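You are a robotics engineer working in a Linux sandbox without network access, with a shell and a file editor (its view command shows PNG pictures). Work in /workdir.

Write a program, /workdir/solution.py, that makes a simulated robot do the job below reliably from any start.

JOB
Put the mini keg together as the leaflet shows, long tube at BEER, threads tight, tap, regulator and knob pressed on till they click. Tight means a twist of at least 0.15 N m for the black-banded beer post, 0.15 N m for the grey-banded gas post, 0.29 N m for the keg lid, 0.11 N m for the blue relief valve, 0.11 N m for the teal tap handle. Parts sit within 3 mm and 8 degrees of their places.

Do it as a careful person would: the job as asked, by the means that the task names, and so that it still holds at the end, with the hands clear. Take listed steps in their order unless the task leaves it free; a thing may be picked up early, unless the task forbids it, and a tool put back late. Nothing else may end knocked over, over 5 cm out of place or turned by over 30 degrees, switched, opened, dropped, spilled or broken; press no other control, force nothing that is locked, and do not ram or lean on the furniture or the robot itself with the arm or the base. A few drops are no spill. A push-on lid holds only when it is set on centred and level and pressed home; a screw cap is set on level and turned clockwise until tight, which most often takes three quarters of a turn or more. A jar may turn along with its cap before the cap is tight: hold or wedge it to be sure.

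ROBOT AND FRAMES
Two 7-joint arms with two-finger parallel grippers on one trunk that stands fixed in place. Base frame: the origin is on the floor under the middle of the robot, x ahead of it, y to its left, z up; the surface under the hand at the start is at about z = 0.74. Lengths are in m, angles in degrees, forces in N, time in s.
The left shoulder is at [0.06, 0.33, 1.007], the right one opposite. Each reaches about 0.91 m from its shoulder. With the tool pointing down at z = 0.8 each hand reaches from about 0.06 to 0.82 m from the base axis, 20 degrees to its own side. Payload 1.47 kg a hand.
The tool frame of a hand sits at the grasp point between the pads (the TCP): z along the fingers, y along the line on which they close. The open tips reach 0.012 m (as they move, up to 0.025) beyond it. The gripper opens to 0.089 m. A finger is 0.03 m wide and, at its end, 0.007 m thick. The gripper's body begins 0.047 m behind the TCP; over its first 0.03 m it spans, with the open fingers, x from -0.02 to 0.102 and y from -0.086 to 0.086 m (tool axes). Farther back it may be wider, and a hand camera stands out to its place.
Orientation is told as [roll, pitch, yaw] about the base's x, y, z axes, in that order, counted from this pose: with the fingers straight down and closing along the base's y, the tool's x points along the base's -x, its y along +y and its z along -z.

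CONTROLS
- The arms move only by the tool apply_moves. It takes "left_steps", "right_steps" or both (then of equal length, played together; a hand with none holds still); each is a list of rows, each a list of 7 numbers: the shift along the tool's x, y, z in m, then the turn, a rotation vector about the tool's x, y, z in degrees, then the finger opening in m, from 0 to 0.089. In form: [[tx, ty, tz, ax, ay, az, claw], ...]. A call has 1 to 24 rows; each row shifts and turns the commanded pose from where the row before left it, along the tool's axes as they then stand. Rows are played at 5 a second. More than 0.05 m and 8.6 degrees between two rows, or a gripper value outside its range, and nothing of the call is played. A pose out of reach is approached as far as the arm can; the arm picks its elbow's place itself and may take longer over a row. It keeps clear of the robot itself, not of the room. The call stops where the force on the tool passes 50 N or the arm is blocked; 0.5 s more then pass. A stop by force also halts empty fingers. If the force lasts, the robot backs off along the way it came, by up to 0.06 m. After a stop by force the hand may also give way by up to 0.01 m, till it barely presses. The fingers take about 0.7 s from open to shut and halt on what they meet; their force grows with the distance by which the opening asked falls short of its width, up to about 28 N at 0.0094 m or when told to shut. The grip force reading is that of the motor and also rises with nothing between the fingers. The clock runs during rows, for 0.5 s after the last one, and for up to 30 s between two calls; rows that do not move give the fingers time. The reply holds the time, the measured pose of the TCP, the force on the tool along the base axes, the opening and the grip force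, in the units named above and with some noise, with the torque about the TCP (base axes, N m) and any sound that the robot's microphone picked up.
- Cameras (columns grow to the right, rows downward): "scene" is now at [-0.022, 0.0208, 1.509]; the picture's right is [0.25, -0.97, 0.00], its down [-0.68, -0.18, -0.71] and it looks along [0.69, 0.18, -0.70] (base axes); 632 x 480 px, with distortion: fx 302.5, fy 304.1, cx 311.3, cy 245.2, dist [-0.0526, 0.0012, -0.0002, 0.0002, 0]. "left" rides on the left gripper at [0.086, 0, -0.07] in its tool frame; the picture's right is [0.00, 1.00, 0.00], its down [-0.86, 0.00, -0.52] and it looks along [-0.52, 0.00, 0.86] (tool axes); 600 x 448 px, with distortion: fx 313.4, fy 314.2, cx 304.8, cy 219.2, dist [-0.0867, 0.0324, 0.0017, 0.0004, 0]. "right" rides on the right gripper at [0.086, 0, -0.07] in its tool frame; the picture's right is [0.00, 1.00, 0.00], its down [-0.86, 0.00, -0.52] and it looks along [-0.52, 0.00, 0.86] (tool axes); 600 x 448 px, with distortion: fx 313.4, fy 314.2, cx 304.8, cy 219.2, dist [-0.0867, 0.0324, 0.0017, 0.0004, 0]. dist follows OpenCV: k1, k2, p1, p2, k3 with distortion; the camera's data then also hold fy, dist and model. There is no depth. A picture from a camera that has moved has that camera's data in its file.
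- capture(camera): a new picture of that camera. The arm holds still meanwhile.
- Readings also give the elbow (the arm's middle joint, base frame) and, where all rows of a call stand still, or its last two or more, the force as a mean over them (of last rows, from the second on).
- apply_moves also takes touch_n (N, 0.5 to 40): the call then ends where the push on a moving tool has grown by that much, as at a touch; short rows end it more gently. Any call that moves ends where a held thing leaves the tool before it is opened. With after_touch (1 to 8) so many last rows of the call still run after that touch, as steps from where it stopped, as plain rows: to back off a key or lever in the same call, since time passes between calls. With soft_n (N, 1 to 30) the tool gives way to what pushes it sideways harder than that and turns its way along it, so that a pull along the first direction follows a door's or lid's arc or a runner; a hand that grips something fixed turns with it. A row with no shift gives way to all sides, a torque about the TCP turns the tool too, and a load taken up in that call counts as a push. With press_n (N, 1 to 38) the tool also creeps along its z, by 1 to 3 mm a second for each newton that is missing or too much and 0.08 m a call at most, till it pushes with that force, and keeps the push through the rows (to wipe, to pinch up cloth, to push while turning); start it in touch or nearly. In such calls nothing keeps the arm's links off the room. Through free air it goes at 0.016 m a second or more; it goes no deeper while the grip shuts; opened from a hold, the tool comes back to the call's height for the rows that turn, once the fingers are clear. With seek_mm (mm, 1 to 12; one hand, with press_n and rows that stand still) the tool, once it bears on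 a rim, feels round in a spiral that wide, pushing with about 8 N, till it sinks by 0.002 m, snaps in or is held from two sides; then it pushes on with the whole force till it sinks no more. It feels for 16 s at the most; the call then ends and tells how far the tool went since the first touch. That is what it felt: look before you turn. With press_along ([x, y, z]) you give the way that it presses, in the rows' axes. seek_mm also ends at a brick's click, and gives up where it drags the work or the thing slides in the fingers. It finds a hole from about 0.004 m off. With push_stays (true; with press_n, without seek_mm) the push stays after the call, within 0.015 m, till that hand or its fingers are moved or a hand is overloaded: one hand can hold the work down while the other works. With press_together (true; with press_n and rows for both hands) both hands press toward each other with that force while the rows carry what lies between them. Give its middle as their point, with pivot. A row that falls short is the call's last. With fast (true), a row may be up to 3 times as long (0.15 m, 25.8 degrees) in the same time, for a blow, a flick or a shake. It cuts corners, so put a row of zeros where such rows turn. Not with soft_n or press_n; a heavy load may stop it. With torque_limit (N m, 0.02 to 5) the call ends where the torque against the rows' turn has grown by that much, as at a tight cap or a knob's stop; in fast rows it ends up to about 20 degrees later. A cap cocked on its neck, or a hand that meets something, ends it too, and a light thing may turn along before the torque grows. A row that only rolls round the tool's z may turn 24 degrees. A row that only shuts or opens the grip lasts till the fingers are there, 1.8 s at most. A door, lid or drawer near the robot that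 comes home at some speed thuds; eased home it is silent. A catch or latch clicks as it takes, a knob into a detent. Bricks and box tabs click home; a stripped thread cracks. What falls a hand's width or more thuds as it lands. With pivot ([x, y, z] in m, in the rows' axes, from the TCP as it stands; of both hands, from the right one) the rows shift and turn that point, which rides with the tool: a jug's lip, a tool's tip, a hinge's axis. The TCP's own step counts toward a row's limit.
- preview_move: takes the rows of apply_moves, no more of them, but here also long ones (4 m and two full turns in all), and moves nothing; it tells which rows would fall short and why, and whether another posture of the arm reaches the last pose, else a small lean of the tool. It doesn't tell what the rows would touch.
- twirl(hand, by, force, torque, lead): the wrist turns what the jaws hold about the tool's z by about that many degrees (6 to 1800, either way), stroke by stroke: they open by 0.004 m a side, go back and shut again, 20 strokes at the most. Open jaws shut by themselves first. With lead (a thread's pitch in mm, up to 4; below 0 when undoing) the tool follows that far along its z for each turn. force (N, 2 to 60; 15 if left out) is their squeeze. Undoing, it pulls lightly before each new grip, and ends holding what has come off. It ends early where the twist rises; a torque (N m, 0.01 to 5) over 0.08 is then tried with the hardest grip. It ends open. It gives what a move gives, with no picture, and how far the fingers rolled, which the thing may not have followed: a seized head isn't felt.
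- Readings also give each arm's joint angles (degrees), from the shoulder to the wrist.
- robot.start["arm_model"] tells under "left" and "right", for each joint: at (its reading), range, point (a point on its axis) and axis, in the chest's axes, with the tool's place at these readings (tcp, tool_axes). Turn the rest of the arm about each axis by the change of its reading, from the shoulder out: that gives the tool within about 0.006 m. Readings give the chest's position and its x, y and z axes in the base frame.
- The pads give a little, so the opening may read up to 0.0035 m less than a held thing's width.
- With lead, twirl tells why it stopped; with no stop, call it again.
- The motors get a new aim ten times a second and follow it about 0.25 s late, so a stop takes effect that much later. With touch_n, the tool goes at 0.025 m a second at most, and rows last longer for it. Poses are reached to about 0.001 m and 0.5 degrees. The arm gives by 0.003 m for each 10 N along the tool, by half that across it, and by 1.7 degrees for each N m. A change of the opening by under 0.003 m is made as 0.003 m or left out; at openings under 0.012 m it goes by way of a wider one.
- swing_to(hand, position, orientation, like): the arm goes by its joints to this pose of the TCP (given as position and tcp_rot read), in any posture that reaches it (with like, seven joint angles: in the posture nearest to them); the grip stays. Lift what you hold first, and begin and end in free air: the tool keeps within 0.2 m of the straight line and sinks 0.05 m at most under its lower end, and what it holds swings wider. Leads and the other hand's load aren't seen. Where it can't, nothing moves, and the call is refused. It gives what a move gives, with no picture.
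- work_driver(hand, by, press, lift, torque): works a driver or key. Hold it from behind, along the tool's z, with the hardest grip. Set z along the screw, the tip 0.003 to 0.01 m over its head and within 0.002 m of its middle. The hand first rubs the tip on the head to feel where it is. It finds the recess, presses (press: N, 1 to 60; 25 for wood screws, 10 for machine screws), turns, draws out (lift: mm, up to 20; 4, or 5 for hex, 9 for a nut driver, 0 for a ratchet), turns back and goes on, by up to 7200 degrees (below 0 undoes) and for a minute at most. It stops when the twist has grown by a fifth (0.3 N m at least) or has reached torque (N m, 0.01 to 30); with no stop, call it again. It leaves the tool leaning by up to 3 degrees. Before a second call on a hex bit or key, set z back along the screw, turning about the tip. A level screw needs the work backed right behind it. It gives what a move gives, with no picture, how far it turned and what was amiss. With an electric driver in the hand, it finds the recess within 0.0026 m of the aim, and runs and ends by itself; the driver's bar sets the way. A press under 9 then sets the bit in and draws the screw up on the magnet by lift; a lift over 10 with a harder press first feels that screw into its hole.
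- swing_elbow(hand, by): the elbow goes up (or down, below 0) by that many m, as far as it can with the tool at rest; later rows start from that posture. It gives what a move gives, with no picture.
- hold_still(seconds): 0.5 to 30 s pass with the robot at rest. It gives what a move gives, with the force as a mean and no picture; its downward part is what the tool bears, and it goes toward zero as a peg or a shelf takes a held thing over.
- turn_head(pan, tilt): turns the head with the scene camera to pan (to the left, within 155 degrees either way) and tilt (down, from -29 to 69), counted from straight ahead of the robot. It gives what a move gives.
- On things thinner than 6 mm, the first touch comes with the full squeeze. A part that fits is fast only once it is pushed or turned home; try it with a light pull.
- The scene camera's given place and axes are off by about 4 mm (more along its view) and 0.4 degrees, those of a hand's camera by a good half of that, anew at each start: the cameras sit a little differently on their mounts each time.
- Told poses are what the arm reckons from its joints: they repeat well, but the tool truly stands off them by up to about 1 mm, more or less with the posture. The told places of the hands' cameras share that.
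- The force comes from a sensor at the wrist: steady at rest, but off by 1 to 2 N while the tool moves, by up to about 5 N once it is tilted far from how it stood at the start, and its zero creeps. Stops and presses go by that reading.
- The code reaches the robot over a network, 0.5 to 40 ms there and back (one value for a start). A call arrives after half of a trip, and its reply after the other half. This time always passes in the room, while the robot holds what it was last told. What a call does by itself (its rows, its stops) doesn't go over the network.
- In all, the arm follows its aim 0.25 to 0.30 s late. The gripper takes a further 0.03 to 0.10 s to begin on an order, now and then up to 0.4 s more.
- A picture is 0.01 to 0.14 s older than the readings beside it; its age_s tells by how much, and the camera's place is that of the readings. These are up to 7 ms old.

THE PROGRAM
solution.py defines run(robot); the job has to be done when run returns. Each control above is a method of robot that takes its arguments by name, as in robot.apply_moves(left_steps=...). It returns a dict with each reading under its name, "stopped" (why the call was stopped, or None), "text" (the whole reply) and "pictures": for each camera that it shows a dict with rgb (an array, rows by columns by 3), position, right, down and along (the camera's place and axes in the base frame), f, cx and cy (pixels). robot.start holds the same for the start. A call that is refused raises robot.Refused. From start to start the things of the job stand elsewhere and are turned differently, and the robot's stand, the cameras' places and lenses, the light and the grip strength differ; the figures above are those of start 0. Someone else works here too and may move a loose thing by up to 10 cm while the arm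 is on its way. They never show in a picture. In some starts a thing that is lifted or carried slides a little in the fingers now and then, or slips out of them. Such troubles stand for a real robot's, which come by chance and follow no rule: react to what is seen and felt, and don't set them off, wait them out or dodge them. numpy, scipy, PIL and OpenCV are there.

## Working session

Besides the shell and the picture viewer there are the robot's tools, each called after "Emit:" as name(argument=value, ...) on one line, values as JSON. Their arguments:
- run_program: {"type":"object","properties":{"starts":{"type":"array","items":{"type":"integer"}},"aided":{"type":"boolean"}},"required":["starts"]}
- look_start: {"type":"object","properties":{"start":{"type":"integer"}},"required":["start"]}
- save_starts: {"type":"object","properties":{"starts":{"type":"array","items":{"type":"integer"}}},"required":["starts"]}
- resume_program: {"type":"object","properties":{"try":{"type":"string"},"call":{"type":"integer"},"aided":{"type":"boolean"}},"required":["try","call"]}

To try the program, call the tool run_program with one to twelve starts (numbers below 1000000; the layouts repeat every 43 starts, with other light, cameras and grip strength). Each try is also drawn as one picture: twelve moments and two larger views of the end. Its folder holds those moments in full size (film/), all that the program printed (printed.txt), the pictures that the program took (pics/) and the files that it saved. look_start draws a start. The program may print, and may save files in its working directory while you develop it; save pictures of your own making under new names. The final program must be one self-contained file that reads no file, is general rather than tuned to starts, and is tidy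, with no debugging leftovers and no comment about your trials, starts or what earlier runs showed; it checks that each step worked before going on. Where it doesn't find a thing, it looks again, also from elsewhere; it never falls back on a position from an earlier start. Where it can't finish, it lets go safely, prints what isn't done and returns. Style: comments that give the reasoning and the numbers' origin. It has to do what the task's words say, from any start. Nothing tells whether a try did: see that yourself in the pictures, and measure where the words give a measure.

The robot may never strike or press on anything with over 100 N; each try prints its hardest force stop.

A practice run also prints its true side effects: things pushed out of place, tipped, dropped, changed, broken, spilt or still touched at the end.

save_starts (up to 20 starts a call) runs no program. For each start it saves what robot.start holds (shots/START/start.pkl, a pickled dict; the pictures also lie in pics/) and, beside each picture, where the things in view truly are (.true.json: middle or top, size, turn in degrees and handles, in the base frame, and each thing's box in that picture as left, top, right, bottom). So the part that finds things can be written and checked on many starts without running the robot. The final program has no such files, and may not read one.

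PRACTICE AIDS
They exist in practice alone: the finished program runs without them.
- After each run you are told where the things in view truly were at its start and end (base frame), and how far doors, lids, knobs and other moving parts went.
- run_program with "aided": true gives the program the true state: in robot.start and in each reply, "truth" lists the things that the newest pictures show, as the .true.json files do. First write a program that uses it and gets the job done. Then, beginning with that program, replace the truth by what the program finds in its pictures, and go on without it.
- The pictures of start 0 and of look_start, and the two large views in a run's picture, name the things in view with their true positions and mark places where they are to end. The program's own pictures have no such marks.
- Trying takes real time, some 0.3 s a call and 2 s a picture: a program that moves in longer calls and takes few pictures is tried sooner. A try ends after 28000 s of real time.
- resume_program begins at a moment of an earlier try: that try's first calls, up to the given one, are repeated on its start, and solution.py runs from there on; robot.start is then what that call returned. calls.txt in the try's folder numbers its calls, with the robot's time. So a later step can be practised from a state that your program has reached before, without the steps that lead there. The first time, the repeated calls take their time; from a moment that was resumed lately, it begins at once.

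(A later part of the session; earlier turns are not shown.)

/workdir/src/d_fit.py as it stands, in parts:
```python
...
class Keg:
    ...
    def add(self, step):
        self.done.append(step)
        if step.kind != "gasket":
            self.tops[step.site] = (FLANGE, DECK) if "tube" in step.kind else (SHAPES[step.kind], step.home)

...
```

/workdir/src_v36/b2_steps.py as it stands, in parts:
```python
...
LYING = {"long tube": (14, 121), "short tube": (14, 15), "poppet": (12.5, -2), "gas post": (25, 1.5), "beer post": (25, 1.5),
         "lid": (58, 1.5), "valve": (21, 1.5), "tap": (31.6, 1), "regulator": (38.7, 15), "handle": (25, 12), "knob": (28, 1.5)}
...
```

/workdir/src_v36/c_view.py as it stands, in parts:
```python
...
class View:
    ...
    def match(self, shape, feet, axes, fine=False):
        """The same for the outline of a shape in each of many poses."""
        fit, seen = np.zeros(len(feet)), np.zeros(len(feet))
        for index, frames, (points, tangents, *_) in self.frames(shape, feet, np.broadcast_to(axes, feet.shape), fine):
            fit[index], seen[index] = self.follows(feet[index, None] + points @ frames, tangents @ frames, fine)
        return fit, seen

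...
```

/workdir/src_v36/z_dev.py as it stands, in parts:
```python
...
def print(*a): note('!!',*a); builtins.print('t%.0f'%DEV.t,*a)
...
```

```bash
cd /workdir && cp -r src src_v37 && cat tmp/dev.py && cat tmp/t87.py && cat tmp/x2c.py && python3 tmp/t87.py 038_start59:178,179
```

```text
import pickle,glob,sys,re,time
for _f in sorted(glob.glob('/workdir/src/[a-y]*_*.py')): exec(open(_f).read())
np.set_printoptions(precision=4,suppress=True,linewidth=200)
NAMES={'long dip tube':'long tube','short dip tube':'short tube','poppet':'poppet','grey-banded gas post':'gas post','black-banded beer post':'beer post','lid gasket':'gasket','keg lid':'lid','blue relief valve':'valve','black beer tap':'tap','grey gas regulator':'regulator','teal tap handle':'handle','yellow pressure knob':'knob'}
def load(run,pat=''):
    out=[]
    for f in sorted(glob.glob(glob.glob('/workdir/runs/%s'%run)[0]+'/p[0-9]*.pkl')):
        p=pickle.load(open(f,'rb')); p['no']=f[-7:-4]
        if re.search(pat,p['no']+' '+p['tag']): out.append(p)
    return out
def truefoot(t):
    n=NAMES[t['name']]; c=np.array(t['centre']); off={'tap':0.016,'regulator':0.0045}.get(n,0)
    return at_height(c-off*level(np.array(t['yaw']-90.)),t['foot_top_z'][0])
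def crop(v,shape,foot,axis=UP,size=260,half=None,draw=True,label=''):
    axis=np.array(axis,float); mid=foot+axis*shape.height/2; c=v.project(mid); d=np.linalg.norm(mid-v.position)
    half=half or 1.25*np.hypot(shape.radius,shape.height/2)/d*v.focal[0]+4; k=size/2/half
    M=np.array([[k,0,size/2-k*c[0]],[0,k,size/2-k*c[1]]]); im=cv2.warpAffine(v.rgb,M,(size,size),flags=cv2.INTER_CUBIC)
    im=(255*np.clip(im/max(np.percentile(im,98),60),0,1)**0.8).astype(np.uint8)
    if draw:
      for idx,fr,(P,T,*_) in v.frames(shape,foot[None],axis[None],True):
        for q in v.project(foot+P@fr[0]): cv2.circle(im,tuple(int(x) for x in np.round(16*(k*(q-c)+size/2))),8,(255,0,255),-1,cv2.LINE_AA,4)
    cv2.putText(im,label,(2,12),0,0.4,(255,255,0)); return im
def sheet(ims,cols,name='a'):
    ims=list(ims)
    while len(ims)%cols: ims.append(ims[0]*0)
    cv2.imwrite('/workdir/tmp/%s.png'%name,np.vstack([np.hstack(ims[i:i+cols]) for i in range(0,len(ims),cols)])[...,::-1])
def local(v,shape,foot,r=0.008,axis=UP):
    for rad,st,fine in ((r,0.0007,False),(0.0012,0.0003,True),(0.0003,0.0001,True)):
        F=foot+square_grid(rad,st); s,_=v.match(shape,F,axis,fine); foot=F[s.argmax()]
    return foot,s.max()
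def kegtruth(ps):
    for p in ps:
        for t in p['truth'] or []:
            if t['name']=='mini keg': return np.array([*t['centre'][:2],0.9])
def calib(ps,k,shapes=None,verbose=False):
    vs=[View(p) for p in ps]; S=shapes or (PORT,NECK,PORT); mount=np.zeros(6); kp=np.array([k[0],k[1],0.])
    pts=lambda kp:[np.array([kp[0],kp[1],0.9])+s*0.068*level(np.array(90+kp[2])) for s in (-1,0,1)]
    for it in range(2):
        obs=[]
        for v in vs:
            v.remount(mount)
            for i,(sh,f) in enumerate(zip(S,pts(kp))):
                g,s=local(v,sh,f,0.009 if it==0 else 0.002); px=v.project(g+UP*sh.height)
                if s>0.25 and 10<px[0]<590 and 10<px[1]<(270 if abs(px[0]-300)<60 else 330): obs.append((v,i,px,s))
        def res(x):
            r=[]
            for v,i,px,s in obs:
                v.remount(x[:6]); r+=list((v.project(pts(x[6:])[i]+UP*S[i].height)-px)/0.5)
            return np.r_[r,x[:3]/0.003,x[3:6]/0.005]
        o=least_squares(res,np.r_[mount,kp],x_scale=[.001]*8+[.1],loss='soft_l1'); mount,kp=o.x[:6],o.x[6:]
    r=res(o.x)[:-6]*0.5
    if verbose: print('mount',mount*1000,'keg',(kp[:2]-k[:2])*1000,'%.2f'%kp[2],'n',len(obs),'rms %.2f'%r.std(),'s',np.round([o_[3] for o_ in obs],2))
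    return mount,kp,vs
def frame_of(rpy): return Rotation.from_euler('xyz', rpy, degrees=True).as_matrix() @ np.diag([-1.,1,-1])
def handview(p,m):
    r=p['read']; h=p['cam']; R=frame_of(r[h+'_tcp_rot']); v=View(p,m,(np.array(r[h+"_position"]),R))
    for b in finger_boxes(r[h+'_finger_gap']): v.hide(corners(b+np.array([[-1],[1]])*0.001)@R.T+r[h+'_position'])
    return v
def alltruth(ps):
    T={}
    for p in ps:
        for t in p['truth']:
            if t['name'] in NAMES: T[(t['name'],tuple(t['centre']))]=t
    return list(T.values())
def keg_at(p):
    k=Keg(); k.place=p['keg'].copy()
    for st in STEPS[:len(STEPS)-p['todo']]:
        k.add(st)
    return k
def overlay(v,items,c,half,size=400,label='',gamma=0.7):
    k=size/2/half; M=np.array([[k,0,size/2-k*c[0]],[0,k,size/2-k*c[1]]]); im=cv2.warpAffine(v.rgb,M,(size,size),flags=cv2.INTER_CUBIC)
    im=(255*np.clip(im/max(np.percentile(im,98),60),0,1)**gamma).astype(np.uint8)
    for shape,foot,axis,*col in items:
      for idx,fr,(P,T,*_) in v.frames(shape,foot[None],np.array(axis)[None],True):
        for q in v.project(foot+P@fr[0]): cv2.circle(im,tuple(int(x) for x in np.round(16*(k*(q-c)+size/2))),8,col[0] if col else (255,0,255),-1,cv2.LINE_AA,4)
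    cv2.putText(im,label,(2,12),0,0.45,(255,255,0)); return im

def recal(run,ps=None):
    """mounts as the present code would find them"""
    import os
    f='/workdir/tmp/mount_%s.pkl'%run
    if os.path.exists(f): return pickle.load(open(f,'rb'))
    ps=ps or load(run); out={}
    for side in('right','left'):
        mine=[p for p in ps if p['cam']==side][:7]; vs=[handview(p,np.zeros(6)) for p in mine]; k=Keg(); k.place=mine[3]['keg'].copy()
        out[side]=k.calibrate(vs[:3],finger_tip(vs[3:])); out[side+'keg']=k.place
    pickle.dump(out,open(f,'wb')); return out

def cal(run,ps=None):
    """mount and cast per side, keg place"""
    import os
    f='/workdir/tmp/cal_%s.pkl'%run
    if os.path.exists(f): return pickle.load(open(f,'rb'))
    ps=ps or load(run); out={}
    for side in('right','left'):
        mine=[p for p in ps if p['cam']==side][:7]; vs=[handview(p,np.zeros(6)) for p in mine]; k=Keg(); k.place=mine[3]['keg'].copy()
        m=k.calibrate(vs[:3],finger_tip(vs[3:])); out[side]=(m,k.cast(vs[:3])); out['keg']=k.place
    pickle.dump(out,open(f,'wb')); return out
def hv(p,C):
    v=handview(p,C[p['cam']][0]); v.cast=C[p['cam']][1]; v.truth=p['truth']; return v
def runs(pat):
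    import os
    return [os.path.basename(r) for r in sorted(glob.glob('/workdir/runs/'+pat)) if os.path.exists(r+'/p015.pkl')]
def load2(run,pat,glb='p[0-9]*'):
    for f in sorted(glob.glob('/workdir/runs/%s/%s.pkl'%(run,glb))):
        p=pickle.load(open(f,'rb')); p['no']=f[-7:-4]
        if re.search(pat,p['no']+' '+p['tag']): yield p
exec(open('/workdir/tmp/dev.py').read())
ims=[]
for a in sys.argv[1:]:
    run,nos=a.split(':'); run=runs(run)[0]; C=cal(run,list(load2(run,'','p0[01]*')))
    for no in nos.split(','):
        p=next(load2(run,'','p'+no)); v=hv(p,C); keg=keg_at(p); kind=p['tag'].split(' ',1)[1]
        q=[Piece(*x) for x in p['loose'] if x[0]==kind][0]
        s,f=refit([v],keg,q,0.008,12); alt=sightings([v],keg,kind,q.place[:3]+square_grid(0.004,0.004),STANDING)
        print(run,no,'%.2f'%s,f.heading.round(),[(round(a,2),b.heading.round()) for a,b in alt])
        items=[(sh,ft,ax) for sh,ft,ax in f.solids()]+[(sh,ft,ax,(0,255,0)) for sh,ft,ax in list(alt[0][1].solids())[1:]]
        ims.append(overlay(v,items,v.project(q.middle),130,400,no))
sheet(ims,4)

# ---- drop bench
DEV.rng=np.random.default_rng(); DEV.drop=None; DEV.dropped=set(); DEV.failed=[]
_take=Job.take
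def take(job,move):
    n=len(job.steps)
    if move.piece.kind in DROPS and n not in DEV.dropped:
        DEV.dropped.add(n); DEV.drop=int(DEV.rng.choice([2,3,4,5,6,7,8,9,10,12,14]))
    _take(job,move)
Job.take=take
_send=Arm.send
def send(arm,frames,claws=None,**o):
    if DEV.drop is not None and arm.held:
        k=min(DEV.drop,len(frames)); DEV.drop-=len(frames)
        if DEV.drop<=0 or o.get('touch_n') or len(frames)>6 and arm.position[2]>0.9:
            DEV.drop=None; kind=arm.held.kind; arm.held=None
            fr=frames[:k]+[frames[min(k,len(frames)-1)]]*2
            _send(arm,fr,[0.0]*k+[arm.gap+0.005]*2,free=True)
            print('DROP',kind,arm.position.round(2)); raise Mishap('dropped')
    return _send(arm,frames,claws,**o)
Arm.send=send
def do(job,step):
    DEV.turned=0; DEV.pressed=False; DEV.surveys=0; DEV.most=3; t0=DEV.t
    if step.site in DEV.failed: return print('SKIP',step.kind)
    try:
        _do(job,step)
        if len(job.steps) in DEV.dropped: print('OK',step.kind,'%.0fs'%(DEV.t-t0))
    except (Mishap,RuntimeError) as e:
        print('FAILED',step.kind,e); job.let_go()
        if step.kind not in('gasket','valve','handle','knob'): DEV.failed.append(step.site)
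    if len(job.steps)<=LAST: raise RuntimeError('dev stop')
Job.do=do
DROPS=set(SHAPES)-set(TOPPLERS); LAST=0
DROPS=set(SHAPES)-set(TOPPLERS)-{'gasket'}; LAST=0
_set_on=Job.set_on
def set_on(job,arm,hold,step,target,wary):
    n=len(job.steps)
    if step.kind=='gasket' and n not in DEV.dropped:
        DEV.dropped.add(n); off=level(DEV.rng.uniform(0,360))*DEV.rng.uniform(0.008,0.05)
        over=hold.poses(at_height(target+off,0.945),np.array([arm.pose[3]]))[0]
        arm.line(shifted(arm.pose,0.02*UP)); arm.line(over,settle=1); arm.held=None; arm.stay(2,claw=arm.gap+0.012)
        print('DROP gasket off',off[:2].round(3)); raise Mishap('dropped')
    return _set_on(job,arm,hold,step,target,wary)
Job.set_on=set_on
038_start59 178 0.27 -177.0 [(np.float64(0.28), np.float64(-178.0))]
038_start59 179 0.21 -79.0 [(np.float64(0.31), np.float64(-177.0))]
```

View /workdir/tmp/a.png

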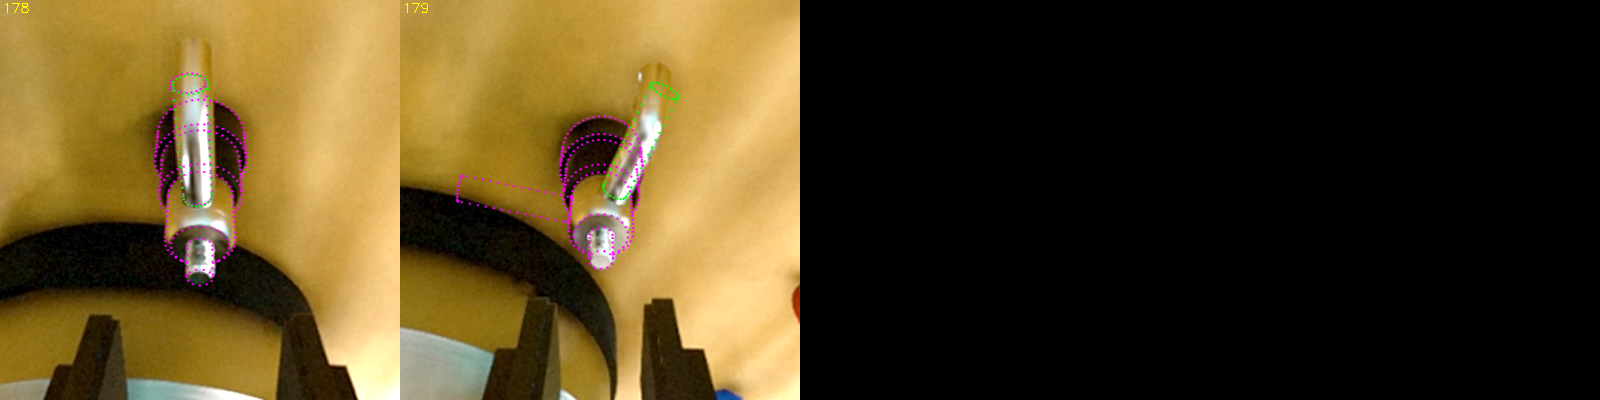

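```bash
cd /workdir && python3 - <<'E'
import glob,re,collections
D=collections.defaultdict(set)
for f in glob.glob('runs/*/log.txt'):
    for l in open(f):
        m=re.match(r'!! LYING (.*?) \[(.*?)\] (\S+) (\w+)',l)
        if m:
            c=[float(x) for x in m.group(2).split(',')]
            D[m.group(1)].add((f.split('/')[1],round(c[0],2),round(c[1],2),round(c[2],3),round(float(m.group(3)))))
for k,v in D.items():
    C=collections.Counter((t[4],t[3]) for t in v)
    print(k,len(v),' '.join('%d@%.3f:%d'%(a,z,n) for (a,z),n in sorted(C.items())))
E
cat tmp/t40.py; cat tmp/t42.py; cat tmp/t66.py
```

```text
tap 40 45@0.765:1 46@1.009:4 46@1.010:5 46@1.011:2 47@1.009:4 68@1.081:2 68@1.082:1 98@0.750:1 98@0.768:3 98@0.769:1 99@0.010:1 99@0.750:14 99@0.910:1
short tube 16 85@0.745:14 85@0.773:1 85@0.905:1
poppet 9 90@0.746:3 90@0.774:1 90@0.906:3 107@0.908:1 180@0.752:1
valve 15 37@0.750:1 38@0.750:1 90@0.011:2 90@0.751:4 90@0.910:1 94@0.911:1 129@0.753:1 180@0.750:4
gasket 12 19@0.912:2 20@0.912:1 20@0.913:1 22@0.913:1 24@0.914:1 28@0.932:1 48@0.923:1 161@0.912:1 180@0.743:3
long tube 7 89@0.745:2 89@0.773:1 89@0.905:1 90@0.772:1 101@0.760:1 101@0.761:1
lid 8 12@0.754:1 12@0.755:1 180@0.749:6
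handle 3 87@0.752:3
beer post 6 90@0.752:5 97@0.752:1
regulator 9 73@0.760:1 74@0.760:1 92@0.758:1 93@0.754:6
gas post 5 90@0.752:4 96@0.058:1
knob 5 89@0.753:2 90@0.753:1 113@0.754:1 118@0.754:1
exec(open('/workdir/tmp/dev.py').read())
import types
rows=[];ims=[]
KINDS=sys.argv[1].split(',')
for run in sum([runs(a) for a in sys.argv[2:]],[]):
    ps=load(run); C=cal(run,ps)
    for p in ps:
        if not p['tag'].startswith('approach') or not p['truth']: continue
        ts=[t for t in p['truth'] if t['name'] in NAMES and (t['tilt']<5 or t['tilt']>170)]
        if not ts: continue
        pos=np.array(p['read'][p['cam']+'_position'])
        t=min(ts,key=lambda t:np.linalg.norm(np.array(t['centre'])-pos))
        kind=NAMES[t['name']]
        if kind not in KINDS and KINDS!=['all']: continue
        if np.linalg.norm(np.array(t['centre'])-pos)>0.14 or apart(np.array(t['centre']),pos)>0.03: continue
        v=hv(p,C); j=Job.__new__(Job); j.keg=keg=keg_at(p)
        f=truefoot(t); nose=level(t['yaw']-90.+6) if kind in NOSES else None
        q0=Piece(kind,f+[0.003,-0.002,0],UP,nose); s,_=refit([v],keg,q0,0.008,12)
        j.room=types.SimpleNamespace(loose=[q0] if f[2]<0.8 else []); v.rim=-1
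        q=j.confirm(v,q0); none=q is None; q=q or q0
        e=apart(q.middle,np.array(t['centre']) if nose is None else f)*1000; de=0 if nose is None else wrap(bearing(q.nose)-t['yaw']+90)
        rows.append((kind,s,e,de,v.rim,t['tilt']))
        if none or e>2.5 or abs(de)>5 or abs(abs(q.lean)-t['tilt'])>10 or t['tilt']>170 or v.rim>0.25:
            print(run,p['no'],kind,'none' if none else '','s %.2f err %.1f nose %.0f lean %.0f true %.0f rim %.2f'%(s,e,de,q.lean,t['tilt'],v.rim))
            ims.append(overlay(v,list(q.solids()),v.project(q.middle),70,280,run+' '+p['no']))
for k in SHAPES:
    r=np.array([x[1:] for x in rows if x[0]==k])
    if len(r): print(k,len(r),'score min %.2f med %.2f'%(r[:,0].min(),np.median(r[:,0])),'err med %.1f max %.1f'%(np.median(r[:,1]),r[:,1].max()),r[:,2].round() if k in NOSES else '',np.sort(r[r[:,4]<5,3]).round(2)[-8:])
if ims: sheet(ims[:20],5)
exec(open('/workdir/tmp/dev.py').read())
import os
from multiprocessing import Pool
def boxmid(q): return q.middle+(0 if q.nose is None else q.nose*{'tap':0.016,'regulator':0.0045}[q.kind])
class R: start=None
def sets(run,ps):
    hand=[p for p in ps if p['cam']!='scene']
    if not os.environ.get('NOFIRST'): yield 'first',hand[:14]
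    if os.environ.get('FIRST'): return
    rest=hand[14:]; cur=[]
    for p in rest+[None]:
        if p and p['tag'].startswith('sweep'): cur.append(p)
        else:
            if len(cur)>=8: yield cur[0]['no'],cur[:8]
            if len(cur)>=16: yield cur[0]['no']+'+',cur[:16]
            cur=[]
def job_for(run,ps,C,S):
    j=Job.__new__(Job); j.room=Room([]); j.keg=j.room.keg; last=S[-1]
    k=keg_at(last); j.keg.tops=k.tops if run<'025' or run>='027' else Keg().tops; j.keg.place=C['keg'] if S[0]['no']<'005' else last['keg']
    j.room.leaflet.place=ps[15]['leaflet'] if 'leaflet' in ps[15] else np.array([2.,0,0]); j.steps=STEPS[len(STEPS)-last['todo']:] if run<'025' or run>='027' else list(STEPS); j.room.fence(); j.room.stand=ps[15].get('stand',[]) if not os.environ.get('NOSTAND') else []
    return j
def one(run):
    ps=load(run); C=cal(run,ps); out=[]; rows=[]
    for name,S in sets(run,ps):
        j=job_for(run,ps,C,S); vs=[hv(p,C) for p in S]; t0=time.time(); j.take_stock(vs); dt=time.time()-t0
        T={}
        for p in S:
            for t in p['truth']:
                if t['name'] in NAMES and NAMES[t['name']] in [s.kind for s in j.steps] and not(apart(np.array(t['centre']),j.keg.place)<0.1): T[(t['name'],tuple(np.round(t['centre'],2)))]=t
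        T=list(T.values()); msg=[]
        def ok(q,t): return NAMES[t['name']]==q.kind and np.linalg.norm(boxmid(q)-t['centre'])<0.007 and (abs(abs(q.lean)-t['tilt'])<10 or t['tilt']>30 and q.kind in STUBBY+('gasket',))
        for t in T:
            kind=NAMES[t['name']]; m=[q for q in j.room.loose if ok(q,t)]; sc=max([s for s,q in j.found if ok(q,t)],default=0)
            dn=wrap(bearing(m[0].nose)-t['yaw']+90) if m and m[0].nose is not None and t['tilt']<5 else 0
            rival=max([(s,q.kind,round(q.lean)) for s,q in j.found if np.linalg.norm(q.middle-t['centre'])<0.03 and not ok(q,t)],default=(0,'',0))
            rows.append((kind,t['tilt']>8,True,sc,dn,max([s for s,q in j.found if q.kind==kind and np.linalg.norm(q.middle-t['centre'])<0.04 and not ok(q,t)],default=0)/(sc+1e-3)))
            if not m or abs(dn)>6 or t['tilt']>8: msg.append('  %s %s tilt %d rel %s score %.2f nose %.0f rival %.2f %s %d'%('ok' if m else 'MISSED',kind,t['tilt'],(np.array(t['centre'])-j.keg.site(0,0.74)).round(3),sc,dn,*rival))
        for s,q in j.found:
            if not any(np.linalg.norm(q.middle-t['centre'])<0.04 for t in T):
                rows.append((q.kind,not q.upright,False,s,0))
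                if q in j.room.loose or s>0.18: msg.append('  %s %s lean %d rel %s %.2f'%('FALSE' if q in j.room.loose else 'ghost',q.kind,q.lean,(q.middle-j.keg.site(0,0.74)).round(3),s))
        out.append('\n'.join(['%s %s %.0fs'%(run,name,dt)]+msg))
    return '\n'.join(out),rows
if __name__=='__main__':
    cv2.setNumThreads(1); rs=sum([runs(a) for a in sys.argv[1:]],[]); rows=[]
    with Pool(2) as P:
        for o,r in P.imap(one,rs): print(o,flush=True); rows+=r
    for k in SHAPES:
        for ly in (False,True):
            a=sorted(r[3] for r in rows if r[:3]==(k,ly,True)); b=sorted(r[3] for r in rows if r[:3]==(k,ly,False))
            if a or b: print('%-10s %s'%(k,'lying' if ly else 'up   '),'true',np.round(a[:3],2),'med %.2f'%(np.median(a) if a else 0),'false',np.round(b[-3:],2),'rival',np.round(sorted(r[5] for r in rows if r[:3]==(k,ly,True))[-3:],2))
__name__='x'; exec(open('/workdir/tmp/t36.py').read())
import copy
def case(seed):
    g=np.random.default_rng(seed); st=int(g.integers(32)); i=int(g.integers(13))
    f='/workdir/tmp/room%d.pkl'%st
    import os
    if not os.path.exists(f):
        try: room,_=scene(st)
        except Exception: return None
        pickle.dump((room.keg.place,room.leaflet.place,[(p.kind,p.foot,p.axis,p.nose) for p in room.loose],room.stand,{k:v for k,v in room.arms[0].robot.start.items() if k!='pictures'}),open(f,'wb'))
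    kp,lp,loose,stand,start=pickle.load(open(f,'rb'))
    r=R(); r.start=start; room=Room([Arm(r,'right'),Arm(r,'left')]); room.keg.place=kp; room.fence(); room.leaflet.place=lp; room.stand=stand; room.loose=[Piece(*q) for q in loose]
    for step in STEPS[:i]:
        c=[p for p in room.loose if p.kind==step.kind]
        if c: room.loose.remove(c[0])
        room.keg.add(step)
    step=STEPS[i]; c=[p for p in room.loose if p.kind==step.kind]
    if not c: return None
    room.loose.remove(c[0]); o=at_height(c[0].foot,TABLE)
    for _ in range(200):
        p=o+(room.keg_home-o)*g.uniform(0,0.7)*(g.random()<0.6)+level(g.uniform(0,360))*0.1*np.sqrt(g.random())
        lean=FALLEN[step.kind][g.choice(len(FALLEN[step.kind]))] if FALLEN[step.kind] and (step.kind!='lid' or g.random()<0.3) else STANDING
        if step.kind in STUBBY and g.random()<0.4: lean=HEADLONG
        q=Piece.at(step.kind,np.append(p,g.uniform(0,360)),lean)
        if room.clearance(q.points()[None])[0]>0.001 and p[0]>room.keg_home[0]-0.22: break
    room.loose.append(q); return st,step,room,q
def solve(room,step,q):
    out=[]
    for _ in range(8):
        m=room.plan(q,step)
        if not m:
            s=room.room_for(q)
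            if s: room.keg.place=room.keg.place+s[0]; out.append('slide'); continue
            m=room.clearing(q)
            if not m: return False,out
            out.append('clear')
        out.append(show(m))
        if m.goal.foot[2]>TABLE+0.031: return True,out
        room.loose.remove(m.piece); n=Piece.at(m.goal.kind,m.goal.place+[0,0,0,np.random.uniform(-45,45)*(m.hold.width is None)],m.goal.attitude); room.loose.append(n)
        if m.piece is q: q=n
    return False,out
for seed in (range(int(sys.argv[1]),int(sys.argv[2])) if sys.argv[1]!='l' else map(int,sys.argv[2:])):
    c=case(seed)
    if not c: continue
    st,step,room,q=c; t0=time.time(); d=q.middle-room.keg_home
    ok,out=solve(room,step,q)
    print('OK  ' if ok else 'FAIL',seed,'st',st,step.kind,'keg',room.keg_home[:2],'at',d[:2].round(3),'r %.3f'%np.hypot(*d[:2]),'h %.0f lean %.0f'%(q.heading,q.lean),' '.join(out),'%.0fs'%(time.time()-t0),flush=True)
```

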